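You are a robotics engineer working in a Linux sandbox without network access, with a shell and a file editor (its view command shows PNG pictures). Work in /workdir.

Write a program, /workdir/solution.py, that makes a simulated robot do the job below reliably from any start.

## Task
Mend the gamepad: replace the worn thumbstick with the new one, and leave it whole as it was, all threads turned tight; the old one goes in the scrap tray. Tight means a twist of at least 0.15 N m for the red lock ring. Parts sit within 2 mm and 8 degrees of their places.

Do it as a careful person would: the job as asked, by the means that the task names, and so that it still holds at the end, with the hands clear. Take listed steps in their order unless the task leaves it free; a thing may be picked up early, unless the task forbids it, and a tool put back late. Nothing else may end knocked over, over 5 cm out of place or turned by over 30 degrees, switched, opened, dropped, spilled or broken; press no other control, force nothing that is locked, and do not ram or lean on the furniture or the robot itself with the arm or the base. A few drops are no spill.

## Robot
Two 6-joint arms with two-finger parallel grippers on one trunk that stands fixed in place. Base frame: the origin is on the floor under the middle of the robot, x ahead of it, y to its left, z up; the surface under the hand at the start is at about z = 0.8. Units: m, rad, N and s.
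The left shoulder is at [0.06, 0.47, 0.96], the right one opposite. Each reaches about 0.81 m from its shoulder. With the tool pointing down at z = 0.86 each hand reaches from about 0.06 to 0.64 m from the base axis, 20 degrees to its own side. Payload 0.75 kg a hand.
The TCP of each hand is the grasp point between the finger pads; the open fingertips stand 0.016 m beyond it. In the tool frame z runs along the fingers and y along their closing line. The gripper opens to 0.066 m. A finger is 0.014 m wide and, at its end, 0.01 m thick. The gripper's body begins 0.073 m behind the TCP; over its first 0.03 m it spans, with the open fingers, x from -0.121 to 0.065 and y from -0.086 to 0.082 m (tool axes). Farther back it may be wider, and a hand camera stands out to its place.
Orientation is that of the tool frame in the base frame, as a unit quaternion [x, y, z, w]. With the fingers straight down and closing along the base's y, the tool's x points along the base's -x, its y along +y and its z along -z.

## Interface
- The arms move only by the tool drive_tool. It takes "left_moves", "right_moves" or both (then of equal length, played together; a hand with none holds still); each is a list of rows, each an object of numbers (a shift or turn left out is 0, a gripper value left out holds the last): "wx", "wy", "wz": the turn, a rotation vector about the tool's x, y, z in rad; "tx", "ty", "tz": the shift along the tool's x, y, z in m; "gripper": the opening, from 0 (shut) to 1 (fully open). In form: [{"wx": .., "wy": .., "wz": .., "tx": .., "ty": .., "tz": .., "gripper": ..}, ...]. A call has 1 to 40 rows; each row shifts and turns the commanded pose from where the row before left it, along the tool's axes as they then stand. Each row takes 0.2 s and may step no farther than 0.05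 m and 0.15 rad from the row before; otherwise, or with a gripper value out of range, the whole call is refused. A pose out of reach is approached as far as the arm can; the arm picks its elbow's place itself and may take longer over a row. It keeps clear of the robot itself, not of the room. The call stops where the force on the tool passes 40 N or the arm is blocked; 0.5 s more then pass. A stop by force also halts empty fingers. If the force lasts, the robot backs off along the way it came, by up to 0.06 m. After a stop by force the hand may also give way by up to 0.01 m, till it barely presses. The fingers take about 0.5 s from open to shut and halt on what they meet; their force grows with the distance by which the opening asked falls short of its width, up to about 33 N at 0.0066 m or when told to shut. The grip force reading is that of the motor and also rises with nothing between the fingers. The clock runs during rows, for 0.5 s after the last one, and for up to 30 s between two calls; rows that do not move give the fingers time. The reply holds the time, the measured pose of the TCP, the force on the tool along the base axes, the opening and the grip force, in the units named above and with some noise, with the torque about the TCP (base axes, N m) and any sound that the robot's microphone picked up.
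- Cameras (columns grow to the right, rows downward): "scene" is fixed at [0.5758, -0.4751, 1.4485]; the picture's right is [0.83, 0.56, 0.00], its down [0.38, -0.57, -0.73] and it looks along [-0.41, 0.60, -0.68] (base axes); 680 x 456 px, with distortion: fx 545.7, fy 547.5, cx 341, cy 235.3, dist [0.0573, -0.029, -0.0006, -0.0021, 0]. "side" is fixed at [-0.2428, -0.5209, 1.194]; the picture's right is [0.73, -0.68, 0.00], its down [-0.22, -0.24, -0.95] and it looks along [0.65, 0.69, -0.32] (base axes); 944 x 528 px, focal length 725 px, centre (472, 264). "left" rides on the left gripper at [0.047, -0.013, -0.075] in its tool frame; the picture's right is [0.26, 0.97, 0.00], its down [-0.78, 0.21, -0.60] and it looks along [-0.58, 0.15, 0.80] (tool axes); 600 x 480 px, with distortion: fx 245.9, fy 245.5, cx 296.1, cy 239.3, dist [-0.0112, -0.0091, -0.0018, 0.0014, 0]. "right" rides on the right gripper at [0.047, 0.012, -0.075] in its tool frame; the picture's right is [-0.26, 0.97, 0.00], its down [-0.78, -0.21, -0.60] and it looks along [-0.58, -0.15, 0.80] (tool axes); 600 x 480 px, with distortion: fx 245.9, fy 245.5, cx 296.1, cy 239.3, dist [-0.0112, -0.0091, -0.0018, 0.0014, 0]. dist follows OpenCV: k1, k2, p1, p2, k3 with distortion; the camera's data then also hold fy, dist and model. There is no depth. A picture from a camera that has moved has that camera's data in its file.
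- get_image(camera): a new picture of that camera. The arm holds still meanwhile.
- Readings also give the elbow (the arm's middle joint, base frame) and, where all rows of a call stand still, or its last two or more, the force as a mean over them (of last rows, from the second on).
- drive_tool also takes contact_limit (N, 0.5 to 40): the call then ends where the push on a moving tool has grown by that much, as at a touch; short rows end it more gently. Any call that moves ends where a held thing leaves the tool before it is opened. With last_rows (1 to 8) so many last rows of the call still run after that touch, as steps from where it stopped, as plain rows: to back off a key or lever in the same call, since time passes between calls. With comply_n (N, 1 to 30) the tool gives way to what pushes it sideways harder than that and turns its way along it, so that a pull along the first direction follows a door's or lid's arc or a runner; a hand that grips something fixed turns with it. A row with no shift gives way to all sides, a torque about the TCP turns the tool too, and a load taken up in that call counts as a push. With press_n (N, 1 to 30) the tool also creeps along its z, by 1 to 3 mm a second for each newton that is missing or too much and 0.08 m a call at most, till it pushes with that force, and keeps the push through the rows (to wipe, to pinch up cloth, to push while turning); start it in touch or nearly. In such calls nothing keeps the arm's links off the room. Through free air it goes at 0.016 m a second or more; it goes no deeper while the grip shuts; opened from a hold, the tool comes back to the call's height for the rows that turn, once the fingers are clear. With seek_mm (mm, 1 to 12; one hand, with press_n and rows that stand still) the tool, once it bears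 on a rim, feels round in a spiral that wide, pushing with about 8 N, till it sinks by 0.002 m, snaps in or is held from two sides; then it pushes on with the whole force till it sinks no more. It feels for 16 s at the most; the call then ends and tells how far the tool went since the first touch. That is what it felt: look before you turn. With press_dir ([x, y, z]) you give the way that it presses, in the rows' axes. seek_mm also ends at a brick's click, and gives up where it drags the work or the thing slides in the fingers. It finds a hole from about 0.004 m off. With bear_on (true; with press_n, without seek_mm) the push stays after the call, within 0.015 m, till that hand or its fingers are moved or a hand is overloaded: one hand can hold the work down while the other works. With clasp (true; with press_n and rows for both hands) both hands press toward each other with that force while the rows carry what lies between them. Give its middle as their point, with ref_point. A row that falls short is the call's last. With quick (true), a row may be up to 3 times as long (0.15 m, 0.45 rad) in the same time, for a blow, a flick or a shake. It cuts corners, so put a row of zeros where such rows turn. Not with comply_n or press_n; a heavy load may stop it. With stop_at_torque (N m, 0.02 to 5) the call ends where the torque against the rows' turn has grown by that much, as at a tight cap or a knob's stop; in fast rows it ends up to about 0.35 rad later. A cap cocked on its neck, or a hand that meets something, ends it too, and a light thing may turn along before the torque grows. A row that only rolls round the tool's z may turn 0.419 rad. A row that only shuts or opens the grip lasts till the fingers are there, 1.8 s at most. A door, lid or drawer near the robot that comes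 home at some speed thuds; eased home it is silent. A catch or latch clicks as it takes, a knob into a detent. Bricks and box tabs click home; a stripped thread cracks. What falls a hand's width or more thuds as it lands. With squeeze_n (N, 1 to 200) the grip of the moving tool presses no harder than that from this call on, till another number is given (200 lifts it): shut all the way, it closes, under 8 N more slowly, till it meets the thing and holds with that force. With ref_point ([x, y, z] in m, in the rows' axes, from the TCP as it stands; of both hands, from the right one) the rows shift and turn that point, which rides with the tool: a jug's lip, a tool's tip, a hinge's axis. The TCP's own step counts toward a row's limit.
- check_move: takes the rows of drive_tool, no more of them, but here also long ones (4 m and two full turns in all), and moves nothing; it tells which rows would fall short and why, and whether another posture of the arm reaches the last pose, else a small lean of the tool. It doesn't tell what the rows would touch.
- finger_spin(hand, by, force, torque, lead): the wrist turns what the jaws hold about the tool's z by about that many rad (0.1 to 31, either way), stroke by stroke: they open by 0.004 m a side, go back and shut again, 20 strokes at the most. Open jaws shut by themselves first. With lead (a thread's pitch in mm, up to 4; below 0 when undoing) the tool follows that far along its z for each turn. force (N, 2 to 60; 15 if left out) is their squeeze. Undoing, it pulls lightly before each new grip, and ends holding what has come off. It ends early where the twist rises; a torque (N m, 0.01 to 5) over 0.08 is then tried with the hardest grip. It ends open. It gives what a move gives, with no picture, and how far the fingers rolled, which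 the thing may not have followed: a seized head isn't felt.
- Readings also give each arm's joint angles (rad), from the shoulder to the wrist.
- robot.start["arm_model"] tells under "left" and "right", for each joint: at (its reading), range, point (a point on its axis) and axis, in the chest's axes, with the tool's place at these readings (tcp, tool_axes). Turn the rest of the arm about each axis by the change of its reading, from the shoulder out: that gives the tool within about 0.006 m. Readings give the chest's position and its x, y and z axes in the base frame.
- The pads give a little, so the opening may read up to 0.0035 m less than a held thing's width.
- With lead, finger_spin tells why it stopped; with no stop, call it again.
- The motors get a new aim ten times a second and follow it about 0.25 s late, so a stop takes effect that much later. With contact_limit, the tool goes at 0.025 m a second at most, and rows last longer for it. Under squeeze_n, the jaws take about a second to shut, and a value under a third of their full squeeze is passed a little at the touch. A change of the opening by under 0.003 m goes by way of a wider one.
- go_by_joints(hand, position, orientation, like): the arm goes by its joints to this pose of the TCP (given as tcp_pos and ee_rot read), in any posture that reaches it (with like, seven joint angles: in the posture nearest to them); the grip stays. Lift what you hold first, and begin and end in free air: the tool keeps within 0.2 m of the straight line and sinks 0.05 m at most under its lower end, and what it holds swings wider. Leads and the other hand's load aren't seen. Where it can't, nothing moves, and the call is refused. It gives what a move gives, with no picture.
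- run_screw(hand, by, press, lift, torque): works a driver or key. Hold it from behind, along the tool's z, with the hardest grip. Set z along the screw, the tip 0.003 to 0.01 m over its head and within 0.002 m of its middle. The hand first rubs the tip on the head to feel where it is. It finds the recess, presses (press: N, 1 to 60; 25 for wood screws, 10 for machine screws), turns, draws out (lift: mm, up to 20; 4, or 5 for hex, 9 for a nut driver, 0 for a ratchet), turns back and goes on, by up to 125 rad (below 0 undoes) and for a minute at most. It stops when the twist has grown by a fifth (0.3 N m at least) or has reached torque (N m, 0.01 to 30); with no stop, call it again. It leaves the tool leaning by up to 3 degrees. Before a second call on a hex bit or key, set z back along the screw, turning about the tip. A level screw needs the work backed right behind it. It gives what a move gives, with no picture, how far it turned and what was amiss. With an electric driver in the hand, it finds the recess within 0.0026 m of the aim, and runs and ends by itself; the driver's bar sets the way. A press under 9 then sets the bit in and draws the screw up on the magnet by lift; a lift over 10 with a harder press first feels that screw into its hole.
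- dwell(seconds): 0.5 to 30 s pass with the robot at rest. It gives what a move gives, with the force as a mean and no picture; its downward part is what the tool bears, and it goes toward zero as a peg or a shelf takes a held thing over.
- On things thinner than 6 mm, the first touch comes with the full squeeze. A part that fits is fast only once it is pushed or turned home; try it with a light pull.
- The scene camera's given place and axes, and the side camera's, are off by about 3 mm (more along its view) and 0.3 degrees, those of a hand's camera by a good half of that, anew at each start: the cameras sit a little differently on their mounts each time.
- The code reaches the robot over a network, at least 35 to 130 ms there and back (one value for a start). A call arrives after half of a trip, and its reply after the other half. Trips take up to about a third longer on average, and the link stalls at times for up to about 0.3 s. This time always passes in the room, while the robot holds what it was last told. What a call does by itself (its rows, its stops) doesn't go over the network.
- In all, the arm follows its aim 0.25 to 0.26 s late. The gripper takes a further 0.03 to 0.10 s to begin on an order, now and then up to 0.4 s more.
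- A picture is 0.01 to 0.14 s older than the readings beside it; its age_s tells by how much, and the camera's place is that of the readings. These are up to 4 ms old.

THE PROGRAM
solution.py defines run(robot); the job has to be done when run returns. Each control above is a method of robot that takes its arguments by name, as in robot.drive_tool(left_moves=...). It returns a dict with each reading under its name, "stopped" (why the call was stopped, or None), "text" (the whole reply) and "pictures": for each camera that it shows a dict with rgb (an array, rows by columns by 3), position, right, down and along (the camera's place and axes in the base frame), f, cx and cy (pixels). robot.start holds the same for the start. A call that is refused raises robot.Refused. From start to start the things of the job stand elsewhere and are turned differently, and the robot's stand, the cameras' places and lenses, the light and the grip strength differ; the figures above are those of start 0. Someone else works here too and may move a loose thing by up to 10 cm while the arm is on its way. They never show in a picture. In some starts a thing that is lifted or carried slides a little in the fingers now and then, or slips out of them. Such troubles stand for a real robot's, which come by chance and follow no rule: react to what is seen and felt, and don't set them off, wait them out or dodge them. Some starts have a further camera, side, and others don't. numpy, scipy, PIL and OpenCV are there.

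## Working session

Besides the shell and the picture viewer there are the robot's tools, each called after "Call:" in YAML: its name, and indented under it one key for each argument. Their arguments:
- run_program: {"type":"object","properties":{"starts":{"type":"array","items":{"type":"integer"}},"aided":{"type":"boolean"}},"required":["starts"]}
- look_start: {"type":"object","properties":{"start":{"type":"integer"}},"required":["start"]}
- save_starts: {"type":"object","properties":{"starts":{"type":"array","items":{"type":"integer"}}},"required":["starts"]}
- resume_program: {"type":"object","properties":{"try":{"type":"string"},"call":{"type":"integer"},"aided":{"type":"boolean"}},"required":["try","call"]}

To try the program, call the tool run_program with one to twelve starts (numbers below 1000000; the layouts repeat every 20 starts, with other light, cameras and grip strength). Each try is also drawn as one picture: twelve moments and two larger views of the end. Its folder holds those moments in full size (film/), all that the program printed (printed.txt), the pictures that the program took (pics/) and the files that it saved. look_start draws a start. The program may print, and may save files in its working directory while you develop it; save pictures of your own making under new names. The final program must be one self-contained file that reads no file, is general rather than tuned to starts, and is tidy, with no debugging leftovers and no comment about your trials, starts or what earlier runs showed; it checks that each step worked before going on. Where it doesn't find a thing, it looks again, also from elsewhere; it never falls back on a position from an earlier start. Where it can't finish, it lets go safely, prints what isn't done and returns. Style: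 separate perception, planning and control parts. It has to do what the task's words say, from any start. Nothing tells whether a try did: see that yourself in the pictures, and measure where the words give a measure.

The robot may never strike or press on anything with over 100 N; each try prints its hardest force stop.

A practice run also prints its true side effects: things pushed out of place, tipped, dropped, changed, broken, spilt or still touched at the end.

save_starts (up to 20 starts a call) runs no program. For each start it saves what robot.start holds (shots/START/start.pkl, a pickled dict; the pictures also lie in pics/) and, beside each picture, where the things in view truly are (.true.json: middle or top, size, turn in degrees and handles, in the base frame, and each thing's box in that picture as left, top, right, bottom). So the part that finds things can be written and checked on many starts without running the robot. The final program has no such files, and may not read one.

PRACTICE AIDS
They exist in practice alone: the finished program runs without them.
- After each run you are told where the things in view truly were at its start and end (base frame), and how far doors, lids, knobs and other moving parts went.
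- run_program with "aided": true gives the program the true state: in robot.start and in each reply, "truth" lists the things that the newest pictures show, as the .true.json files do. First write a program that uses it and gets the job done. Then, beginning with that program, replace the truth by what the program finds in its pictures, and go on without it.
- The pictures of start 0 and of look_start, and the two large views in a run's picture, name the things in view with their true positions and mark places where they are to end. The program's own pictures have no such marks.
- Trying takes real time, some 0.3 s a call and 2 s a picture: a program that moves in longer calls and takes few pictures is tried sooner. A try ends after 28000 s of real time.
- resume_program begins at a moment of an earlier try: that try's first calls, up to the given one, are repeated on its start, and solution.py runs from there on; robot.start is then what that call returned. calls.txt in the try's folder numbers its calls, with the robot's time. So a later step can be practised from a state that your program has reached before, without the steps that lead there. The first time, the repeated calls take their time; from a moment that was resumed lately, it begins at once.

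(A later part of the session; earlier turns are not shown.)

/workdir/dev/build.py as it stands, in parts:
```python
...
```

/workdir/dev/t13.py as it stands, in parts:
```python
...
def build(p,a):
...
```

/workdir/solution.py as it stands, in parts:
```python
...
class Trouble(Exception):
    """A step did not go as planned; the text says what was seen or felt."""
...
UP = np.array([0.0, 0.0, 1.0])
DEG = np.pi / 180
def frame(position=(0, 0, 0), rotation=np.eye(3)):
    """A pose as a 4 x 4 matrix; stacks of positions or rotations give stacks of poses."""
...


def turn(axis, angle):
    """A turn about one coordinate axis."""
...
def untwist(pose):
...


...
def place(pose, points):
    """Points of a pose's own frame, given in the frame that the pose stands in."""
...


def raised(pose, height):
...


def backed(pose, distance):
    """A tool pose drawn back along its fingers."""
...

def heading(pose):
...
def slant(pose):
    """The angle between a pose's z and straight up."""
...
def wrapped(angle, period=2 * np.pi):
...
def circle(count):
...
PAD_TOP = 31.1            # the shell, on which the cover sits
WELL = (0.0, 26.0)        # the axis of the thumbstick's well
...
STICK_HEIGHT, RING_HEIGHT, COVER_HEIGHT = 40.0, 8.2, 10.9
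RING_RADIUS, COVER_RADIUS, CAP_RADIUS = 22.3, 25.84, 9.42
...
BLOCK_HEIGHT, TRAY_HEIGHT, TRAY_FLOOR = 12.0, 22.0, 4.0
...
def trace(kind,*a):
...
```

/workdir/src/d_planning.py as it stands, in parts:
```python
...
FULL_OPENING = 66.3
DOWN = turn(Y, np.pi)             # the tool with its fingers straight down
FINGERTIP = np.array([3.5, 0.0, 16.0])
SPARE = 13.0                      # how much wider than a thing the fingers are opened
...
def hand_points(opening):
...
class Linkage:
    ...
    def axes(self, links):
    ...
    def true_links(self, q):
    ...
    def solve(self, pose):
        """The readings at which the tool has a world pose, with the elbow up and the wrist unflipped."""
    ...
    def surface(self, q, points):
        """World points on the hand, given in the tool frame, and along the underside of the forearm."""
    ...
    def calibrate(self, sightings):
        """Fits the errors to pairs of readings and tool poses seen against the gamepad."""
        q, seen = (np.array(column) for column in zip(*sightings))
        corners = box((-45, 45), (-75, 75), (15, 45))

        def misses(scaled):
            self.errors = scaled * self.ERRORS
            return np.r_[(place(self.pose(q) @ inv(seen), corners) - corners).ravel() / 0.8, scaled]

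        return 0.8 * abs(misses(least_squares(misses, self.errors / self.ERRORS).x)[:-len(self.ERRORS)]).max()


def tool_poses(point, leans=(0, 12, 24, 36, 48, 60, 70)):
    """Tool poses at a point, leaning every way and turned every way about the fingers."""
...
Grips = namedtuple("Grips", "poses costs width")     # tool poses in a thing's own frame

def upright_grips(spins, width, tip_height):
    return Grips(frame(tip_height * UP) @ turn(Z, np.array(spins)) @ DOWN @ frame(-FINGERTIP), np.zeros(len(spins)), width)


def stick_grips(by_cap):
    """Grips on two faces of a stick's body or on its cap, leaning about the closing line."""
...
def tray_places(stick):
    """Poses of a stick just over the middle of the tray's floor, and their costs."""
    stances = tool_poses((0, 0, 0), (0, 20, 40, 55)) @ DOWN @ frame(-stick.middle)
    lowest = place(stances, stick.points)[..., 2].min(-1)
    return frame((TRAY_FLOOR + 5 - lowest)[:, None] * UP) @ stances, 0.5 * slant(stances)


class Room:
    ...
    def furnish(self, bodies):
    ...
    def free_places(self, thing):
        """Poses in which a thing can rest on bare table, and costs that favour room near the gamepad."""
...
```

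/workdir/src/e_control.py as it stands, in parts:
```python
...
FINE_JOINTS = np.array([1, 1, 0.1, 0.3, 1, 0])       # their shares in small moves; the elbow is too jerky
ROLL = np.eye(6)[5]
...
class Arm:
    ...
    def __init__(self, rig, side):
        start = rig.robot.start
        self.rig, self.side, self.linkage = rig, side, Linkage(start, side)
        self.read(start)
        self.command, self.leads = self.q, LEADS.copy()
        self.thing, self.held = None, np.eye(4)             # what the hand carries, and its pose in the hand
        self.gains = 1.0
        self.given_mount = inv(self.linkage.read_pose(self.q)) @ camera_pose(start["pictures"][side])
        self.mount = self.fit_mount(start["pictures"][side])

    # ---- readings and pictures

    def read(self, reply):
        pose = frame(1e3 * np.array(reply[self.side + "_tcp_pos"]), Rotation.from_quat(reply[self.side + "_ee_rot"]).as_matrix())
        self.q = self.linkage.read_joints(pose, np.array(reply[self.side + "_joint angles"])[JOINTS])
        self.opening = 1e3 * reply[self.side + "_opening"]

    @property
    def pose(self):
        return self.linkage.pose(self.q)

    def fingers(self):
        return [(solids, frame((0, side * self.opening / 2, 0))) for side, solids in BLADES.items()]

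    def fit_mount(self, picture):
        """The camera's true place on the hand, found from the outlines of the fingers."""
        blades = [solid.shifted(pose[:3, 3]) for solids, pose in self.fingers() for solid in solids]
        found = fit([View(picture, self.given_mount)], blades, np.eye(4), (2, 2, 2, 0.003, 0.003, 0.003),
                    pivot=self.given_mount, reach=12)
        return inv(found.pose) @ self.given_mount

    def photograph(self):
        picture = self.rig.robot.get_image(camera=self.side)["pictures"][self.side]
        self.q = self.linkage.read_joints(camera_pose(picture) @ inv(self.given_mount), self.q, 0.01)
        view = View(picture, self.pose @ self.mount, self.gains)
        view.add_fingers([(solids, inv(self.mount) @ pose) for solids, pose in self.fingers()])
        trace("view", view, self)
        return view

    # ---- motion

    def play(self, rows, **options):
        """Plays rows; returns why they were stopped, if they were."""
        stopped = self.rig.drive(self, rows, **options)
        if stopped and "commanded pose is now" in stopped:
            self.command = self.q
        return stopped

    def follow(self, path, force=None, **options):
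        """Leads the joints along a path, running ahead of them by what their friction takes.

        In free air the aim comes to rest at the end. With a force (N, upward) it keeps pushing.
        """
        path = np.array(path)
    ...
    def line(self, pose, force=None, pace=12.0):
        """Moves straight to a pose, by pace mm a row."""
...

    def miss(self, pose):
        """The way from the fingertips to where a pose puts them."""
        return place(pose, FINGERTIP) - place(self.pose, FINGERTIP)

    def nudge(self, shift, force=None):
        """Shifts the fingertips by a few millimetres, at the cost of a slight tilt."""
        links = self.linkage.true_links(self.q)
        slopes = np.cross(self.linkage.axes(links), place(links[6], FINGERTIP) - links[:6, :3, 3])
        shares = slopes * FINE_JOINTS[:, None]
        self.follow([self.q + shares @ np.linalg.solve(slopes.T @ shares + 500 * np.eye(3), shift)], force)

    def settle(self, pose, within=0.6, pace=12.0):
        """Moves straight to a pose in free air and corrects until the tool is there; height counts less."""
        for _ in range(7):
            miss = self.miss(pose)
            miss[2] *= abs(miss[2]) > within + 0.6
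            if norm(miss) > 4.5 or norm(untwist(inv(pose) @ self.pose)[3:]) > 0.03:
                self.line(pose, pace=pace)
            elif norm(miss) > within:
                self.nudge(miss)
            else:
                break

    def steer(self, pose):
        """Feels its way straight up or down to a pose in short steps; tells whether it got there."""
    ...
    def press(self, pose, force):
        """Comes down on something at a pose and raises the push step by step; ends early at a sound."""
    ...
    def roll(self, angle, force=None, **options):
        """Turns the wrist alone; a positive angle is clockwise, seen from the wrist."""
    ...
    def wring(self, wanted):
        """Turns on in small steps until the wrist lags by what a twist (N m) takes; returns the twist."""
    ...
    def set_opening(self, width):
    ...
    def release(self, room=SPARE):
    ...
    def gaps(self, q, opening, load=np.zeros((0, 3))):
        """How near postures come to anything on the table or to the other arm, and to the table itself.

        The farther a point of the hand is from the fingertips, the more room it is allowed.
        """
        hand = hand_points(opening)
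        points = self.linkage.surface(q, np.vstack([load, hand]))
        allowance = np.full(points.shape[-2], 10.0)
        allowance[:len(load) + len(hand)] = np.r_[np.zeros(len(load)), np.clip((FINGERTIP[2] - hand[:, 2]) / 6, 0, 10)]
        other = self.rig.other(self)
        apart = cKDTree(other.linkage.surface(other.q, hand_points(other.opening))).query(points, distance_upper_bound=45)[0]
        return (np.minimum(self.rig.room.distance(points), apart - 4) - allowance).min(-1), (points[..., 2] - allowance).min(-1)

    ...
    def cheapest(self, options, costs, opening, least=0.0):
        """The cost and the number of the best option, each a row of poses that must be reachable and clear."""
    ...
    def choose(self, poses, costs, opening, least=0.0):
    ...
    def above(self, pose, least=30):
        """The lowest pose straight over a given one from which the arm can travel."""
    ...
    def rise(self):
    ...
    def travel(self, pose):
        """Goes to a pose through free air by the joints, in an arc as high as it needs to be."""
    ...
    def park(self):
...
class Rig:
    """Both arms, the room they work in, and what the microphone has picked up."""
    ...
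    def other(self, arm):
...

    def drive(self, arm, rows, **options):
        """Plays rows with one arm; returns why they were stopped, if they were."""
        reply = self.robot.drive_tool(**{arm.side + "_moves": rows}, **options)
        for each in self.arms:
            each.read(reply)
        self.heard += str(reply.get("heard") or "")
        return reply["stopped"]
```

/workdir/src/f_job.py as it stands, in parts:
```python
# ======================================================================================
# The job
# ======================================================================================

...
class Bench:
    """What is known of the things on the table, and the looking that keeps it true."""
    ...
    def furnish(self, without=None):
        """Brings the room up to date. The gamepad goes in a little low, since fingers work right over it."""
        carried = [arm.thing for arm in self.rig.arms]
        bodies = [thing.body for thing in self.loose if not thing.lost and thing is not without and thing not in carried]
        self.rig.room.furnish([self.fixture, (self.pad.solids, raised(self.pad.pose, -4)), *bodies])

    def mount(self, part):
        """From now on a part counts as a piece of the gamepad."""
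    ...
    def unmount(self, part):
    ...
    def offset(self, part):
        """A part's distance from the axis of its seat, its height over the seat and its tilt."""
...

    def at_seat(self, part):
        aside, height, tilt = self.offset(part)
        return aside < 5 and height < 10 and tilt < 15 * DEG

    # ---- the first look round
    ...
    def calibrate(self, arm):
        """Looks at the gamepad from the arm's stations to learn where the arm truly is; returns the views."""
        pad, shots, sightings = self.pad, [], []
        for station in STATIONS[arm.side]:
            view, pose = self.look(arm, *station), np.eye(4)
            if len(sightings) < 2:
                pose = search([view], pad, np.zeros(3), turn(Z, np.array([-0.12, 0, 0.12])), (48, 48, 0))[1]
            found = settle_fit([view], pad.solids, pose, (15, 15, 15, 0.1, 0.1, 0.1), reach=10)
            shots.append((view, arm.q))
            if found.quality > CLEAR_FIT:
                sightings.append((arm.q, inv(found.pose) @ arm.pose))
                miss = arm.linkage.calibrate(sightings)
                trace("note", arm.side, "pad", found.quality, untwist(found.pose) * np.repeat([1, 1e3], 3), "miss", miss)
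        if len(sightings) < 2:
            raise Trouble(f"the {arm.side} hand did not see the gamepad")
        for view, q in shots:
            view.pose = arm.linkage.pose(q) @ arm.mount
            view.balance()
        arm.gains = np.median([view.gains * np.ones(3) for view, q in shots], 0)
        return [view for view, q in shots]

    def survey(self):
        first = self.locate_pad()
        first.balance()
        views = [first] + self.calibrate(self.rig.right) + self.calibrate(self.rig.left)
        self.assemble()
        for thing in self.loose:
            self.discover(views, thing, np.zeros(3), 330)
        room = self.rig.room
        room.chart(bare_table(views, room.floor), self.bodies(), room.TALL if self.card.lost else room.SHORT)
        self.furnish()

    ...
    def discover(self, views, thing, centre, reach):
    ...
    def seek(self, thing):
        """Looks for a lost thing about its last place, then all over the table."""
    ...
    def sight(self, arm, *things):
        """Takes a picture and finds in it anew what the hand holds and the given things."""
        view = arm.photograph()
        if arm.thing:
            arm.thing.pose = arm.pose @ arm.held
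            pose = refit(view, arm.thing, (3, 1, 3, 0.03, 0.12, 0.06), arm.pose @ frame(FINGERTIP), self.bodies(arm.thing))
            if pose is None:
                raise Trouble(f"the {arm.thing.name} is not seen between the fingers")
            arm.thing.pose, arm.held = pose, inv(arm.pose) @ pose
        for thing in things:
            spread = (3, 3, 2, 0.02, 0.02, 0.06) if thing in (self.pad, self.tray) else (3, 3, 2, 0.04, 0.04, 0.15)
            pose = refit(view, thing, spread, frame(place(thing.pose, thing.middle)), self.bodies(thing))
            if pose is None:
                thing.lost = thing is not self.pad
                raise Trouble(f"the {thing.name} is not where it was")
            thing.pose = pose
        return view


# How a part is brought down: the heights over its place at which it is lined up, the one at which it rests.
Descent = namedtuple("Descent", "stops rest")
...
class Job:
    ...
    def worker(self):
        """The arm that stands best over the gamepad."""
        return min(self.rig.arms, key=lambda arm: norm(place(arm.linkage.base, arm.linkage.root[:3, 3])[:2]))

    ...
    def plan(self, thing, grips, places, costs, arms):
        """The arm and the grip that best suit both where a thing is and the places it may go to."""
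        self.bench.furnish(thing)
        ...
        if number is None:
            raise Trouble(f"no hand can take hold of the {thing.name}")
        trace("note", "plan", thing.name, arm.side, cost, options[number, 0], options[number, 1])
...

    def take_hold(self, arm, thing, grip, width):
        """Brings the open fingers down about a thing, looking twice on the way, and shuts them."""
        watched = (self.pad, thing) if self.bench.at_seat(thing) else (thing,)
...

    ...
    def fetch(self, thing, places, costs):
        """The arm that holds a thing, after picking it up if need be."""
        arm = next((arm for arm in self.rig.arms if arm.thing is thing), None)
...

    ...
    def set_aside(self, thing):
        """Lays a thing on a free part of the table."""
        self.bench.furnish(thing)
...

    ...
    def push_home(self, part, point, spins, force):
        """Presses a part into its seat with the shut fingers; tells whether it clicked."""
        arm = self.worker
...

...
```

```bash
cd /workdir; cp -r src src_bak1; python - <<'EOF'
import re
s=open('src/f_job.py').read()
bench=s[:s.index('# How a part is brought down')]
open('src/f_bench.py','w').write(bench)
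import os; os.remove('src/f_job.py')
b=open('dev/build.py').read().replace('[a-g]_','[a-h]_'); open('dev/build.py','w').write(b)

# ---- bench edits
s=open('src/f_bench.py').read()
s=s.replace("# The job\n","# Keeping track of the table\n")
s=s.replace('''        for thing in self.loose:
            self.discover(views, thing, np.zeros(3), 330)
''','''        for thing in 2 * self.loose:
            if thing.lost:
                self.discover(views, thing, np.zeros(3), 330)
''')
s=s.replace('''                raise Trouble(f"the {thing.name} is not where it was")
            thing.pose = pose
''','''                raise Trouble(f"the {thing.name} is not where it was")
            riders = [part for part in self.loose if thing is self.pad and self.rests_at_seat(part)]
            for part in riders:
                part.pose = pose @ inv(thing.pose) @ part.pose
            thing.pose = pose
''')
s=s.replace('''    def at_seat(self, part):
        aside, height, tilt = self.offset(part)
        return aside < 5 and height < 10 and tilt < 15 * DEG
''','''    def rests_at_seat(self, part):
        if part.seat is None or part.lost or self.rig.holder(part):
            return False
        aside, height, tilt = self.offset(part)
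        return aside < 5 and height < 10 and tilt < 15 * DEG
''')
s=s.replace('''        carried = [arm.thing for arm in self.rig.arms]
        bodies = [thing.body for thing in self.loose if not thing.lost and thing is not without and thing not in carried]
''','''        bodies = [thing.body for thing in self.loose if not (thing.lost or thing is without or self.rig.holder(thing))]
''')
s=s.replace('''                miss = arm.linkage.calibrate(sightings)
                trace("note", arm.side, "pad", found.quality, untwist(found.pose) * np.repeat([1, 1e3], 3), "miss", miss)
''','''                arm.linkage.calibrate(sightings)
                trace("note", arm.side, "pad", found.quality, untwist(found.pose) * np.repeat([1, 1e3], 3))
''')
open('src/f_bench.py','w').write(s)

# ---- planning edits
s=open('src/d_planning.py').read()
s=s.replace('''        return 0.8 * abs(misses(least_squares(misses, self.errors / self.ERRORS).x)[:-len(self.ERRORS)]).max()
''','''        self.errors = least_squares(misses, self.errors / self.ERRORS).x * self.ERRORS
''')
s=s.replace('''def upright_grips(spins, width, tip_height):
    return Grips(frame(tip_height * UP) @ turn(Z, np.array(spins)) @ DOWN @ frame(-FINGERTIP), np.zeros(len(spins)), width)
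''','''def upright_grips(spins, width, tip_height):
    """Grips from straight above, with the wrist on the thing's axis."""
    return Grips(frame((tip_height + FINGERTIP[2]) * UP) @ turn(Z, np.array(spins)) @ DOWN, np.zeros(len(spins)), width)
''')
s=s.replace('''    return frame((TRAY_FLOOR + 5 - lowest)[:, None] * UP) @ stances, 0.5 * slant(stances)
''','''    return frame((TRAY_FLOOR - lowest)[:, None] * UP) @ stances, 0.5 * slant(stances)


def leaning_stances():
    """Poses of the shut hand, leaning well over, in which its fingertips rest on the origin."""
    stances = tool_poses((0, 0, 0), (30, 40, 50, 60)) @ frame(-FINGERTIP)
    lowest = place(stances, hand_points(0))[..., 2].min(-1)
    return (frame(-0.5 * lowest[:, None] * UP) @ stances)[lowest > -6]
''')
s=s.replace('"""Poses of a stick just over the middle','"""Poses of a stick on the middle')
open('src/d_planning.py','w').write(s)

# ---- control edits
s=open('src/e_control.py').read()
s=s.replace('''        self.gains = 1.0
''','''        self.gains, self.claims = 1.0, []                   # its camera's white balance; postures kept free for it
''')
s=s.replace('''    def miss(self, pose):
        """The way from the fingertips to where a pose puts them."""
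        return place(pose, FINGERTIP) - place(self.pose, FINGERTIP)

    def nudge(self, shift, force=None):
        """Shifts the fingertips by a few millimetres, at the cost of a slight tilt."""
        links = self.linkage.true_links(self.q)
        slopes = np.cross(self.linkage.axes(links), place(links[6], FINGERTIP) - links[:6, :3, 3])
        shares = slopes * FINE_JOINTS[:, None]
        self.follow([self.q + shares @ np.linalg.solve(slopes.T @ shares + 500 * np.eye(3), shift)], force)

    def settle(self, pose, within=0.6, pace=12.0):
        """Moves straight to a pose in free air and corrects until the tool is there; height counts less."""
        for _ in range(7):
            miss = self.miss(pose)
            miss[2] *= abs(miss[2]) > within + 0.6
            if norm(miss) > 4.5 or norm(untwist(inv(pose) @ self.pose)[3:]) > 0.03:
                self.line(pose, pace=pace)
            elif norm(miss) > within:
                self.nudge(miss)
            else:
                break
''','''    @property
    def tip(self):
        """The point that is aimed with: the foot of what the hand carries, or else its fingertips."""
        return self.held[:3, 3] if self.thing else FINGERTIP

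    def miss(self, pose):
        """The way from the tip to where a pose of the tool puts it."""
        return place(pose, self.tip) - place(self.pose, self.tip)

    def nudge(self, shift, spin=0.0, force=None):
        """Shifts the tip by a few millimetres, at the cost of a slight tilt, and turns the wrist."""
        links = self.linkage.true_links(self.q)
        slopes = np.cross(self.linkage.axes(links), place(links[6], self.tip) - links[:6, :3, 3])
        shares, step = slopes * FINE_JOINTS[:, None], spin * self.linkage.sense * ROLL
        step = step + shares @ np.linalg.solve(slopes.T @ shares + 500 * np.eye(3), shift - step @ slopes)
        self.follow([self.q + step], force)

    def settle(self, pose, within=0.6, pace=12.0):
        """Moves straight to a pose in free air and corrects until the tool is there; height counts less."""
        for _ in range(7):
            miss, (*tilt, spin) = self.miss(pose), untwist(inv(self.pose) @ pose)[3:]
            miss[2] *= abs(miss[2]) > within + 0.6
            if norm(miss) > 4.5 or norm(tilt) > 0.03 or abs(spin) > 0.1:
                self.line(pose, pace=pace)
            elif norm(miss) > within or abs(spin) > within / 40:
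                self.nudge(miss, spin)
            else:
                break
''')
s=s.replace('''        apart = cKDTree(other.linkage.surface(other.q, hand_points(other.opening))).query(points, distance_upper_bound=45)[0]
''','''        taken = other.linkage.surface(np.array([other.q, *other.claims]), hand_points(other.opening))
        apart = cKDTree(taken.reshape(-1, 3)).query(points, distance_upper_bound=45)[0]
''')
s=s.replace('''    def drive(self, arm, rows''','''    def holder(self, thing):
        return next((arm for arm in self.arms if arm.thing is thing), None)

    def drive(self, arm, rows''')
open('src/e_control.py','w').write(s)
EOF
cat > src/g_skills.py <<'EOF'
# ======================================================================================
# Skills: what the hands can do, guided by their cameras
# ======================================================================================

# How a thing is brought down: the heights over its place at which it is lined up, how closely,
# the height it is steered to, and the one under which it has arrived.
Descent = namedtuple("Descent", "stops within aim arrived")
ONTO_TABLE = Descent((10,), 2.0, -7.0, 7.0)
WRIST_RANGE = 2.75
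TURN = 2 * np.pi
TIGHT = 0.27              # N m, with a margin over what is asked
HOLD_POINT = np.array([-22.0, 56.0, PAD_TOP])      # bare shell on the gamepad's left handle


class Skills:
    def __init__(self, bench):
        self.bench, self.rig, self.pad, self.ring = bench, bench.rig, bench.pad, bench.ring
        self.grips = {bench.cover: upright_grips([np.pi / 2, -np.pi / 2], 2 * COVER_RADIUS, 4.5),
                      bench.ring: upright_grips(circle(12), 2 * RING_RADIUS, 3.0),
                      bench.worn: stick_grips(True), bench.new: stick_grips(False)}

    @property
    def worker(self):
        """The arm that stands best over the gamepad."""
        return min(self.rig.arms, key=lambda arm: norm(place(arm.linkage.base, arm.linkage.root[:3, 3])[:2]))

    # ---- picking up

    def plan(self, thing, places, costs, arms):
        """The arm and the grip that best suit both where a thing is and the places it may go to."""
        grips = self.grips[thing]
        self.bench.furnish(thing)
        puts = raised(places, 3)[:, None] @ grips.poses
        options = np.stack([np.broadcast_to(thing.pose @ grips.poses, puts.shape), puts], 2).reshape(-1, 2, 4, 4)
        costs = (grips.costs + (costs * np.ones(len(places)))[:, None]).ravel()
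        cost, number, arm = min(((*arm.cheapest(options, costs, grips.width + SPARE, -2), arm) for arm in arms), key=lambda item: item[0])
        self.bench.furnish()
        if number is None:
            raise Trouble(f"no hand can take hold of the {thing.name}")
        trace("note", "plan", thing.name, arm.side, cost, options[number, 0], options[number, 1])
        return arm, grips.poses[number % len(grips.poses)]

    def take_hold(self, arm, thing, grip):
        """Brings the open fingers down about a thing, looking twice on the way, and shuts them."""
        watched = (self.pad, thing) if self.bench.rests_at_seat(thing) else (thing,)
        arm.set_opening(FULL_OPENING)
        arm.travel(arm.above(thing.pose @ grip, 35))
        self.bench.sight(arm, *watched)
        arm.settle(raised(thing.pose @ grip, 22), 1.5)
        self.bench.sight(arm, *watched)
        self.close_on(arm, thing, thing.pose @ grip, SPARE)

    def close_on(self, arm, thing, pose, spare):
        width = self.grips[thing].width
        arm.set_opening(width + spare)
        arm.settle(raised(pose, 12), 1.0)
        if not arm.steer(pose) and arm.miss(pose)[2] < -2:
            raise Trouble(f"something is in the way of the fingers at the {thing.name}")
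        arm.settle(pose, 0.8, 2)
        arm.grip(width)
        arm.thing, arm.held = thing, inv(arm.pose) @ thing.pose
        arm.held[Y, 3] -= place(arm.held, place(inv(thing.pose) @ pose, FINGERTIP))[Y]
        trace("truth", thing.name)

    def fetch(self, thing, places, costs, arms=None):
        """The arm that holds a thing, after picking it up if need be."""
        arm = self.rig.holder(thing)
        if arm is None:
            arm, grip = self.plan(thing, places, costs, arms or self.rig.arms)
            self.rig.other(arm).park()
            self.take_hold(arm, thing, grip)
            self.bench.furnish()
            arm.line(raised(arm.pose, 20), pace=3)
            arm.rise()
        return arm

    def draw_out(self, arm, clear):
        """Lifts the held part off its seat, and on until it is so high; tells whether it came free."""
        part, start, pad_at_rest = arm.thing, arm.pose, self.pad.pose
        for pull in (2, 10):
            arm.line(raised(start, 7), force=pull, pace=2)
            self.bench.sight(arm, self.pad)
            height, lifted = self.bench.offset(part)[1], (self.pad.pose - pad_at_rest)[2, 3]
            trace("note", "drawn", height, "pad lifted", lifted)
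            trace("truth", part.name)
            if height > 5.5 and lifted < 2:
                break
            if lifted > 2 or pull == 10:
                arm.line(start, force=0, pace=2)
                self.pad.pose = pad_at_rest
                return False

        def over_seat(level):
            return frame(place(self.pad.pose @ part.seat, level * UP), part.pose[:3, :3]) @ inv(arm.held)

        arm.settle(over_seat(height), 0.7, 2)
        for _ in range(3):
            if arm.steer(over_seat(clear)):
                break
            self.bench.sight(arm, self.pad)
            arm.settle(over_seat(self.bench.offset(part)[1] - 1), 0.5, 2)
        self.bench.sight(arm, self.pad)
        trace("note", "drawn", self.bench.offset(part)[1], "pad lifted", (self.pad.pose - pad_at_rest)[2, 3])
        if (self.pad.pose - pad_at_rest)[2, 3] > 3:
            arm.line(start, force=0, pace=2)
            self.pad.pose = pad_at_rest
            return False
        self.bench.furnish()
        return True

    def hold_down(self, arm):
        """Leans on the gamepad's shell with the shut fingers, on the arm's own side."""
        point, stances = HOLD_POINT * (1, 1 if arm is self.rig.left else -1, 1), leaning_stances()
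        poses = frame(place(self.pad.pose, point)) @ stances
        away = norm(place(backed(poses, 100), FINGERTIP)[:, :2] - WELL, axis=1)
        stance = stances[arm.choose(poses, -away / 40, 0, -2)]
        arm.set_opening(FULL_OPENING)
        arm.travel(arm.above(frame(place(self.pad.pose, point)) @ stance))
        self.bench.sight(arm, self.pad)
        arm.set_opening(0)
        arm.press(frame(place(self.pad.pose, point)) @ stance, 12)

    def pull_off(self, part, places, costs, clear):
        """One hand holds the gamepad down while the other pulls a part out of it."""
        for arm in self.rig.arms:
            arm.park()
        puller, grip = self.plan(part, places, costs, self.rig.arms)
        helper = self.rig.other(puller)
        puller.claims = [puller.linkage.solve(raised(part.pose @ grip, height)) for height in (0, 25, 50)]
        self.hold_down(helper)
        puller.claims = []
        self.take_hold(puller, part, grip)
        if not self.draw_out(puller, clear):
            self.let_go(puller)
            raise Trouble(f"the {part.name} did not come free")
        helper.line(raised(helper.pose, 12), pace=4)
        helper.line(raised(backed(helper.pose, 50), 15))
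        helper.park()
        puller.rise()

    # ---- putting down

    def put(self, arm, base, places, costs, descent):
        """Brings the held thing down at the best of some places, given on a base or else on the table."""
        thing, watched = arm.thing, [base] if base else []

        def goal(local, height):
            return raised((base.pose if base else np.eye(4)) @ local, height) @ inv(arm.held)

        self.bench.sight(arm)
        self.bench.furnish()
        local = places[arm.choose(goal(places, descent.arrived), costs, arm.opening + SPARE, -2)]
        arm.travel(arm.above(goal(local, 0), descent.stops[0] + 10))
        self.bench.sight(arm, *watched)
        height = np.inf
        for _ in range(5):
            for stop, below in zip(descent.stops, descent.stops[1:] + (descent.aim,)):
                if stop < height + 7:
                    for _ in range(4):
                        arm.settle(goal(local, stop), descent.within, pace=6)
                        self.bench.sight(arm, *watched)
                        if norm(arm.miss(goal(local, stop))[:2]) < 1.3 * descent.within:
                            break
                    trace("truth", thing.name)
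                    if not arm.steer(goal(local, below)):
                        break
            self.bench.sight(arm, *watched)
            height = -arm.miss(goal(local, 0))[2]
            trace("note", "put", thing.name, "height", height, arm.miss(goal(local, 0)))
            trace("truth", thing.name)
            if height < descent.arrived:
                return
        raise Trouble(f"the {thing.name} stuck {height:.0f} mm over its place")

    def let_go(self, arm, spare=SPARE, lift=22):
        if arm.thing:
            arm.thing.pose = arm.pose @ arm.held
        arm.release(spare)
        arm.line(raised(arm.pose, lift), pace=6)

    def table_places(self, thing):
        self.bench.furnish(thing)
        places, costs = self.rig.room.free_places(thing)
        best = np.argsort(costs)[:1500]
        return places[best], costs[best]

    def set_aside(self, thing):
        """Lays a thing on a free part of the table."""
        places, costs = self.table_places(thing)
        arm = self.fetch(thing, places, costs)
        self.put(arm, None, places, costs, ONTO_TABLE)
        self.let_go(arm)
        self.bench.sight(arm, thing)
        self.bench.furnish()
        trace("truth", thing.name)
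        arm.rise()

    def inspect(self, arm, part):
        """Looks at a part in the gamepad; returns its distance from the seat's axis, its height and its tilt."""
        self.bench.sight(arm, self.pad, part)
        trace("note", "offset", *self.bench.offset(part))
        trace("truth", part.name)
        return self.bench.offset(part)

    def push_home(self, part, point, force):
        """Presses a part into its seat with the shut fingers; tells whether it clicked."""
        arm = self.worker
        self.rig.other(arm).park()
        stances = turn(Z, heading(self.pad.pose) + np.array([1, -1]) * np.pi / 2) @ DOWN @ frame(-FINGERTIP)
        stance = stances[arm.choose(frame(place(part.pose, point) + 25 * UP) @ stances, 0.0, 0)]
        arm.set_opening(FULL_OPENING)
        arm.travel(arm.above(frame(place(part.pose, point)) @ stance, 20))
        self.inspect(arm, part)
        arm.set_opening(0)
        arm.press(frame(place(part.pose, point)) @ stance, force)
        clicked = bool(self.rig.heard)
        part.pose = raised(part.pose, place(arm.pose, FINGERTIP)[2] - place(part.pose, point)[2])
        trace("note", "pressed", *self.bench.offset(part))
        arm.line(raised(arm.pose, 20))
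        arm.set_opening(FULL_OPENING)
        self.inspect(arm, part)
        arm.rise()
        return clicked

    # ---- turning the ring

    def ring_grip(self, arm, wrist):
        """The tool's pose on the seated ring, with the wrist at an angle."""
        pose = raised(self.pad.pose @ self.ring.seat, max(self.bench.offset(self.ring)[1], 0)) @ self.grips[self.ring].poses[0]
        return pose @ turn(Z, wrist - arm.linkage.sense * arm.linkage.solve(pose)[5])

    def stroke(self, arm, most=np.inf):
        """The wrist angles, not over so far apart, between which the ring is turned.

        At both the fingers can open without coming near the trackball.
        """
        angles = np.linspace(-WRIST_RANGE, WRIST_RANGE, 56)
        angles = angles[abs(self.ring_grip(arm, angles)[:, :3, Y] @ self.pad.pose[:3, Y]) < np.cos(40 * DEG)]
        return max(product(angles, angles), key=lambda pair: (pair[1] - pair[0] <= most) * (pair[1] - pair[0]))

    def grip_ring(self, arm, wrist):
        if norm(arm.miss(self.ring_grip(arm, wrist))) < 30:
            arm.roll(wrist - arm.linkage.sense * arm.q[5])
        else:
            self.rig.other(arm).park()
            arm.set_opening(FULL_OPENING)
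            arm.travel(arm.above(self.ring_grip(arm, wrist)))
            self.bench.sight(arm, self.pad, self.ring)
        arm.settle(raised(self.ring_grip(arm, wrist), 15), 1.5)
        self.inspect(arm, self.ring)
        self.close_on(arm, self.ring, self.ring_grip(arm, wrist), 7)

    def turn_ring(self, arm, wrist, **options):
        """Turns the gripped ring till the wrist is at an angle, following the thread with a light push or pull."""
        angle = wrist - arm.linkage.sense * arm.q[5]
        arm.roll(angle, force=-3 * np.sign(angle), **options)
        trace("truth", self.ring.name)

    def unscrew(self, arm, turns):
        """Undoes the ring by about so many turns, then tries after each stroke whether it lifts off."""
        for _ in range(8):
            low, high = self.stroke(arm, (turns + 0.1) * TURN if turns > 0.1 else np.inf)
            self.grip_ring(arm, high)
            self.turn_ring(arm, low)
            if turns <= 0.1 and self.draw_out(arm, 23):
                return arm.rise()
            turns -= (high - low) / TURN
            self.let_go(arm, 8, 15)
        raise Trouble("the lock ring does not come off")

    def screw_on(self, arm):
        """Turns the ring clockwise until it takes the twist that makes it tight."""
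        for _ in range(8):
            low, high = self.stroke(arm)
            if not arm.thing:
                self.grip_ring(arm, low)
            felt = 0.0
            try:
                self.turn_ring(arm, high, stop_at_torque=0.12)
            except Stopped as reason:
                if "torque" not in str(reason):
                    raise
                felt = arm.wring(TIGHT)
            self.let_go(arm, 8, 15)
            if felt > TIGHT:
                return
        raise Trouble("the lock ring does not catch its thread")
EOF
cat > src/h_job.py <<'EOF'
# ======================================================================================
# The job
# ======================================================================================

TURNS_ON_THREAD = 1.7     # the ring can be undone this far and still sits fast on its thread
STICK_DESCENT = Descent((15.0,), 0.5, 3.5, 8.5)
RING_DESCENT = Descent((21.0, 7.5), 0.5, 1.0, 5.0)
COVER_DESCENT = Descent((19.0, 11.0), 0.5, 0.0, 5.0)
INTO_TRAY = Descent((12.0,), 2.5, -3.0, 8.0)


class Job:
    def __init__(self, robot):
        self.rig = Rig(robot)
        self.bench = bench = Bench(self.rig)
        self.hands = Skills(bench)
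        self.pad, self.cover, self.ring, self.worn, self.new = bench.pad, bench.cover, bench.ring, bench.worn, bench.new

    def lies_aside(self, thing):
        return not self.rig.holder(thing) and place(thing.pose, thing.points)[:, 2].min() < 8

    def set_in(self, part, spins, costs, descent, arms=None):
        """Brings a part down on its seat; returns the arm, which still holds it."""
        places = part.seat @ turn(Z, spins)
        arm = self.hands.fetch(part, raised(self.pad.pose @ places, descent.arrived - 3), costs, arms)
        self.hands.put(arm, self.pad, places, costs, descent)
        return arm

    # ---- the steps of the repair card

    def remove_cover(self):
        self.bench.unmount(self.cover)
        if self.bench.rests_at_seat(self.cover):
            self.hands.pull_off(self.cover, *self.hands.table_places(self.cover), 20)
        if not self.lies_aside(self.cover):
            self.hands.set_aside(self.cover)

    def remove_ring(self):
        turns = TURNS_ON_THREAD if self.ring in self.bench.mounted else 0
        self.bench.unmount(self.ring)
        if self.bench.rests_at_seat(self.ring):
            self.hands.unscrew(self.hands.worker, turns)
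        if not self.lies_aside(self.ring):
            self.hands.set_aside(self.ring)

    def scrap_stick(self):
        worn, tray = self.worn, self.bench.tray
        places, costs = tray_places(worn)
        self.bench.unmount(worn)
        if self.bench.rests_at_seat(worn):
            self.hands.pull_off(worn, tray.pose @ places, costs, 22)
        arm = self.hands.fetch(worn, tray.pose @ places, costs)
        self.hands.put(arm, tray, places, costs, INTO_TRAY)
        self.hands.let_go(arm, lift=45)
        arm.set_opening(FULL_OPENING)
        self.bench.sight(arm, tray)
        self.bench.loose.remove(worn)
        arm.rise()

    def plug_stick(self):
        new, spins, costs = self.new, circle(4), np.zeros(4)
        if self.bench.rests_at_seat(new):
            costs[abs(wrapped(spins - heading(inv(self.pad.pose) @ new.pose), np.pi)) < np.pi / 4] = np.inf
        arm = self.set_in(new, spins, costs, STICK_DESCENT)
        self.hands.let_go(arm, lift=30)
        self.hands.inspect(arm, new)
        arm.rise()
        self.hands.push_home(new, STICK_HEIGHT * UP, 16)
        if self.bench.offset(new)[1] > 2:
            raise Trouble("the new thumbstick did not go in")
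        self.bench.mount(new)

    def screw_ring(self):
        ring, arm = self.ring, self.hands.worker
        if not self.bench.rests_at_seat(ring):
            spins = circle(24)
            self.hands.fetch(ring, raised(self.pad.pose @ ring.seat @ turn(Z, spins), 2), 0.0, [arm])
            wrists = arm.linkage.sense * arm.linkage.solve(self.pad.pose @ ring.seat @ turn(Z, spins) @ inv(arm.held))[:, 5]
            self.set_in(ring, spins, abs(wrists + WRIST_RANGE), RING_DESCENT)
        self.hands.screw_on(arm)
        self.hands.inspect(arm, ring)
        arm.rise()
        self.bench.mount(ring)

    def close_cover(self):
        cover = self.cover
        if not self.bench.rests_at_seat(cover):
            arm = self.set_in(cover, circle(2), np.array([0, 5]), COVER_DESCENT)
            self.hands.let_go(arm)
            self.hands.inspect(arm, cover)
            arm.rise()
        self.hands.push_home(cover, np.array([0, 2, COVER_HEIGHT]), 24)
        self.bench.mount(cover)

    # ---- the whole

    def recover(self):
        """After trouble: frees the hands that carry nothing, lifts them, and finds what is lost."""
        for arm in self.rig.arms:
            thing, arm.claims = arm.thing, []
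            if thing and arm.opening < self.hands.grips[thing].width - 6:
                thing.pose, thing.lost, arm.thing = arm.pose @ arm.held, True, None
            if not arm.thing and arm.opening > 5:
                arm.release()
            arm.rise()
        for thing in (self.bench.tray, self.cover, self.ring, self.worn, self.new):
            if thing.lost and thing in self.bench.loose:
                self.bench.seek(thing)

    def attempt(self, step, tries=6):
        for number in range(tries):
            try:
                if number:
                    self.recover()
                return step()
            except Trouble as trouble:
                print(f"{step.__name__.replace('_', ' ')}: {trouble}")
                trace("note", "TROUBLE", trouble)
        raise Trouble("too many tries")

    def run(self):
        self.bench.survey()
        for step in (self.remove_cover, self.remove_ring, self.scrap_stick, self.plug_stick, self.screw_ring, self.close_cover):
            trace("stage", step.__name__)
            self.attempt(step, 2)
        trace("stage", "end")
        for arm in self.rig.arms:
            arm.park()


def run(robot):
    job = Job(robot)
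    trace("job", job)
    job.run()
EOF
python dev/build.py dev && python -m pyflakes solution.py 2>/dev/null | head; python -c "
import ast;ast.parse(open('solution.py').read())"; grep -n "at_seat" src/*.py | grep -v rests_at
```

```text
(no output)
```

Call:
run_program:
  starts: [0,14,17,4]
  aided: true

```text
start 0: the program ran to its end; ended at 78 s after 23 calls; force stops 0; side effects: none; picture: runs/032_start0/film.png
truly, at the start (base frame, m): new thumbstick middle [0.384, 0.216, 0.82], turned 3.0 degrees; red lock ring middle [0.363, 0.121, 0.835], turned -90.0 degrees; black oval cover middle [0.363, 0.095, 0.837], turned -90.0 degrees; worn thumbstick middle [0.363, 0.121, 0.836], turned -90.0 degrees; pad scrap top [0.332, -0.153, 0.804], turned -90.0 degrees; spare part block middle [0.325, -0.057, 0.806], turned -90.0 degrees; scrap tray middle [0.332, -0.153, 0.811], turned -90.0 degrees; white gamepad middle [0.367, 0.095, 0.826], turned -90.0 degrees; repair card middle [0.444, -0.117, 0.85], turned -97.0 degrees; white trackball middle [0.47, 0.285, 0.818], turned -114.0 degrees; blue parts tray middle [0.47, 0.285, 0.808], turned -114.0 degrees; kitchen scale tare button middle [0.564, 0.335, 0.819], slid to -0.0 (shut 0.0, open 0.002); grey resin ball cup middle [0.67, 0.22, 0.806], turned -90.0 degrees; steel parts dish middle [0.6, -0.13, 0.821], turned -90.0 degrees; kitchen scale middle [0.65, 0.39, 0.809], turned -90.0 degrees; cell tester key middle [0.688, 0.092, 0.818], slid to -0.0 (shut 0.0, open 0.002)
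truly, at the end (base frame, m): new thumbstick middle [0.384, 0.216, 0.82], turned 3.0 degrees; red lock ring middle [0.363, 0.121, 0.835], turned -90.0 degrees; black oval cover middle [0.363, 0.095, 0.837], turned -90.0 degrees; worn thumbstick middle [0.363, 0.121, 0.836], turned -90.0 degrees; pad scrap top [0.332, -0.153, 0.804], turned -90.0 degrees; white trackball middle [0.47, 0.285, 0.818], turned -114.0 degrees; blue parts tray middle [0.47, 0.285, 0.808], turned -114.0 degrees; scrap tray middle [0.332, -0.153, 0.811], turned -90.0 degrees; white gamepad middle [0.367, 0.095, 0.826], turned -90.0 degrees; kitchen scale tare button middle [0.564, 0.335, 0.819], slid to -0.0 (shut 0.0, open 0.002); repair card middle [0.444, -0.117, 0.85], turned -97.0 degrees; spare part block middle [0.325, -0.057, 0.806], turned -90.0 degrees
truly, parts that move: kitchen scale tare button slides from 0 (shut) to 2 (open) mm: -0 at the start, -0 to -0 on the way, -0 at the end; cell tester key slides from 0 (shut) to 2 (open) mm: -0 at the start, -0 to -0 on the way, -0 at the end; sprung contact slides from 0 (shut) to 5 (open) mm: -0 at the start, -0 to -0 on the way, -0 at the end
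remove cover: the right arm has no clear way to the place
remove cover: the right arm has no clear way to the place
Traceback (most recent call last):
  File "solution.py", line 1763, in run
    try: _run(_L)
         ~~~~^^^^
  File "solution.py", line 1690, in run
    job.run()
    ~~~~~~~^^
  File "solution.py", line 1681, in run
    self.attempt(step, 2)
    ~~~~~~~~~~~~^^^^^^^^^
  File "solution.py", line 1675, in attempt
    raise Trouble("too many tries")
<run_path>.Trouble: too many tries
calls 23 pics 8 real 138 cpu 32 sim 77.6

start 14: the program ran to its end; ended at 80 s after 23 calls; force stops 0; side effects: none; picture: runs/032_start14/film.png
truly, at the start (base frame, m): new thumbstick middle [0.267, 0.079, 0.82], turned 32.0 degrees; red lock ring middle [0.363, 0.221, 0.835], turned -90.0 degrees; black oval cover middle [0.363, 0.195, 0.837], turned -90.0 degrees; worn thumbstick middle [0.363, 0.221, 0.836], turned -90.0 degrees; pad scrap top [0.332, -0.053, 0.804], turned -90.0 degrees; spare part block middle [0.325, 0.043, 0.806], turned -90.0 degrees; scrap tray middle [0.332, -0.053, 0.811], turned -90.0 degrees; repair card middle [0.452, -0.012, 0.85], turned -91.0 degrees; white trackball middle [0.383, 0.401, 0.818], turned -115.0 degrees; blue parts tray middle [0.383, 0.401, 0.808], turned -115.0 degrees; white gamepad middle [0.367, 0.195, 0.826], turned -90.0 degrees; kitchen scale tare button middle [0.564, 0.435, 0.819], slid to -0.0 (shut 0.0, open 0.002); steel parts dish middle [0.6, -0.03, 0.821], turned -90.0 degrees; grey resin ball cup middle [0.67, 0.32, 0.806], turned -90.0 degrees; kitchen scale middle [0.65, 0.49, 0.809], turned -90.0 degrees; cell tester key middle [0.688, 0.192, 0.818], slid to -0.0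 (shut 0.0, open 0.002)
truly, at the end (base frame, m): new thumbstick middle [0.267, 0.079, 0.82], turned 32.0 degrees; red lock ring middle [0.363, 0.221, 0.835], turned -90.0 degrees; black oval cover middle [0.363, 0.195, 0.837], turned -90.0 degrees; worn thumbstick middle [0.363, 0.221, 0.836], turned -90.0 degrees; pad scrap top [0.332, -0.053, 0.804], turned -90.0 degrees; white trackball middle [0.383, 0.401, 0.818], turned -115.0 degrees; blue parts tray middle [0.383, 0.401, 0.808], turned -115.0 degrees; white gamepad middle [0.367, 0.195, 0.826], turned -90.0 degrees; scrap tray middle [0.332, -0.053, 0.811], turned -90.0 degrees; spare part block middle [0.325, 0.043, 0.806], turned -90.0 degrees
truly, parts that move: kitchen scale tare button slides from 0 (shut) to 2 (open) mm: -0 at the start, -0 to -0 on the way, -0 at the end; cell tester key slides from 0 (shut) to 2 (open) mm: -0 at the start, -0 to -0 on the way, -0 at the end; sprung contact slides from 0 (shut) to 5 (open) mm: -0 at the start, -0 to -0 on the way, -0 at the end
remove cover: the right arm has no clear way to the place
remove cover: the right arm has no clear way to the place
Traceback (most recent call last):
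  File "solution.py", line 1763, in run
    try: _run(_L)
         ~~~~^^^^
  File "solution.py", line 1690, in run
    job.run()
    ~~~~~~~^^
  File "solution.py", line 1681, in run
    self.attempt(step, 2)
    ~~~~~~~~~~~~^^^^^^^^^
  File "solution.py", line 1675, in attempt
    raise Trouble("too many tries")
<run_path>.Trouble: too many tries
calls 23 pics 8 real 147 cpu 42 sim 80.3

start 17: the program ran to its end; ended at 74 s after 23 calls; force stops 0; side effects: none; picture: runs/032_start17/film.png
truly, at the start (base frame, m): new thumbstick middle [0.415, -0.062, 0.82], turned 47.0 degrees; red lock ring middle [0.313, 0.021, 0.835], turned -90.0 degrees; black oval cover middle [0.313, -0.005, 0.837], turned -90.0 degrees; worn thumbstick middle [0.313, 0.021, 0.836], turned -90.0 degrees; pad scrap top [0.282, -0.253, 0.804], turned -90.0 degrees; white trackball middle [0.353, 0.219, 0.818], turned -110.0 degrees; white gamepad middle [0.317, -0.005, 0.826], turned -90.0 degrees; blue parts tray middle [0.353, 0.219, 0.808], turned -110.0 degrees; repair card middle [0.404, -0.214, 0.85], turned -93.0 degrees; spare part block middle [0.275, -0.157, 0.806], turned -90.0 degrees; scrap tray middle [0.282, -0.253, 0.811], turned -90.0 degrees; kitchen scale tare button middle [0.514, 0.235, 0.819], slid to -0.0 (shut 0.0, open 0.002); steel parts dish middle [0.55, -0.23, 0.821], turned -90.0 degrees; grey resin ball cup middle [0.62, 0.12, 0.806], turned -90.0 degrees; kitchen scale middle [0.6, 0.29, 0.809], turned -90.0 degrees; cell tester key middle [0.638, -0.008, 0.818], slid to -0.0 (shut 0.0, open 0.002)
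truly, at the end (base frame, m): new thumbstick middle [0.415, -0.062, 0.82], turned 47.0 degrees; red lock ring middle [0.313, 0.021, 0.835], turned -90.0 degrees; black oval cover middle [0.313, -0.005, 0.837], turned -90.0 degrees; worn thumbstick middle [0.313, 0.021, 0.836], turned -90.0 degrees; pad scrap top [0.282, -0.253, 0.804], turned -90.0 degrees; scrap tray middle [0.282, -0.253, 0.811], turned -90.0 degrees; white trackball middle [0.353, 0.219, 0.818], turned -110.0 degrees; blue parts tray middle [0.353, 0.219, 0.808], turned -110.0 degrees; repair card middle [0.404, -0.214, 0.85], turned -93.0 degrees; spare part block middle [0.275, -0.157, 0.806], turned -90.0 degrees; gamepad back shell middle [0.525, 0.537, 0.821], turned -90.0 degrees; kitchen scale tare button middle [0.514, 0.235, 0.819], slid to -0.0 (shut 0.0, open 0.002); left rear paddle middle [0.525, 0.577, 0.83], slid to -0.0 (shut 0.0, open 0.001); steel parts dish middle [0.55, -0.23, 0.821], turned -90.0 degrees
truly, parts that move: kitchen scale tare button slides from 0 (shut) to 2 (open) mm: -0 at the start, -0 to -0 on the way, -0 at the end; cell tester key slides from 0 (shut) to 2 (open) mm: -0 at the start, -0 to -0 on the way, -0 at the end; left rear paddle slides from 0 (shut) to 1 (open) mm: -0 at the start, -0 to -0 on the way, -0 at the end; sprung contact slides from 0 (shut) to 5 (open) mm: -0 at the start, -0 to -0 on the way, -0 at the end
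remove cover: the right arm has no clear way to the place
remove cover: the right arm has no clear way to the place
Traceback (most recent call last):
  File "solution.py", line 1763, in run
    try: _run(_L)
         ~~~~^^^^
  File "solution.py", line 1690, in run
    job.run()
    ~~~~~~~^^
  File "solution.py", line 1681, in run
    self.attempt(step, 2)
    ~~~~~~~~~~~~^^^^^^^^^
  File "solution.py", line 1675, in attempt
    raise Trouble("too many tries")
<run_path>.Trouble: too many tries
calls 23 pics 8 real 130 cpu 32 sim 74.4

start 4: the program ran to its end; ended at 83 s after 24 calls; force stops 0; side effects: none; picture: runs/032_start4/film.png
truly, at the start (base frame, m): new thumbstick middle [0.342, -0.071, 0.82], turned -45.0 degrees; red lock ring middle [0.413, 0.071, 0.835], turned -90.0 degrees; black oval cover middle [0.413, 0.045, 0.837], turned -90.0 degrees; worn thumbstick middle [0.413, 0.071, 0.836], turned -90.0 degrees; pad scrap top [0.382, -0.203, 0.804], turned -90.0 degrees; scrap tray middle [0.382, -0.203, 0.811], turned -90.0 degrees; repair card middle [0.504, -0.16, 0.85], turned -90.0 degrees; spare part block middle [0.375, -0.107, 0.806], turned -90.0 degrees; white gamepad middle [0.417, 0.045, 0.826], turned -90.0 degrees; white trackball middle [0.497, 0.199, 0.818], turned -89.0 degrees; blue parts tray middle [0.497, 0.199, 0.808], turned -89.0 degrees; steel parts dish middle [0.65, -0.18, 0.821], turned -90.0 degrees; kitchen scale tare button middle [0.614, 0.285, 0.819], slid to -0.0 (shut 0.0, open 0.002); white battery cell middle [0.729, -0.05, 0.807], turned -90.0 degrees
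truly, at the end (base frame, m): new thumbstick middle [0.342, -0.071, 0.82], turned -45.0 degrees; red lock ring middle [0.413, 0.071, 0.835], turned -90.0 degrees; black oval cover middle [0.413, 0.045, 0.837], turned -90.0 degrees; worn thumbstick middle [0.413, 0.071, 0.836], turned -90.0 degrees; pad scrap top [0.382, -0.203, 0.804], turned -90.0 degrees; scrap tray middle [0.382, -0.203, 0.811], turned -90.0 degrees; white trackball middle [0.497, 0.199, 0.818], turned -89.0 degrees; spare part block middle [0.375, -0.107, 0.806], turned -90.0 degrees; blue parts tray middle [0.497, 0.199, 0.808], turned -89.0 degrees; repair card middle [0.504, -0.16, 0.85], turned -90.0 degrees
truly, parts that move: kitchen scale tare button slides from 0 (shut) to 2 (open) mm: -0 at the start, -0 to -0 on the way, -0 at the end; cell tester key slides from 0 (shut) to 2 (open) mm: -0 at the start, -0 to -0 on the way, -0 at the end; sprung contact slides from 0 (shut) to 5 (open) mm: -0 at the start, -0 to -0 on the way, -0 at the end
remove cover: the right arm has no clear way to the place
remove cover: the right arm has no clear way to the place
Traceback (most recent call last):
  File "solution.py", line 1763, in run
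    try: _run(_L)
         ~~~~^^^^
  File "solution.py", line 1690, in run
    job.run()
    ~~~~~~~^^
  File "solution.py", line 1681, in run
    self.attempt(step, 2)
    ~~~~~~~~~~~~^^^^^^^^^
  File "solution.py", line 1675, in attempt
    raise Trouble("too many tries")
<run_path>.Trouble: too many tries
calls 24 pics 8 real 140 cpu 34 sim 82.6
```

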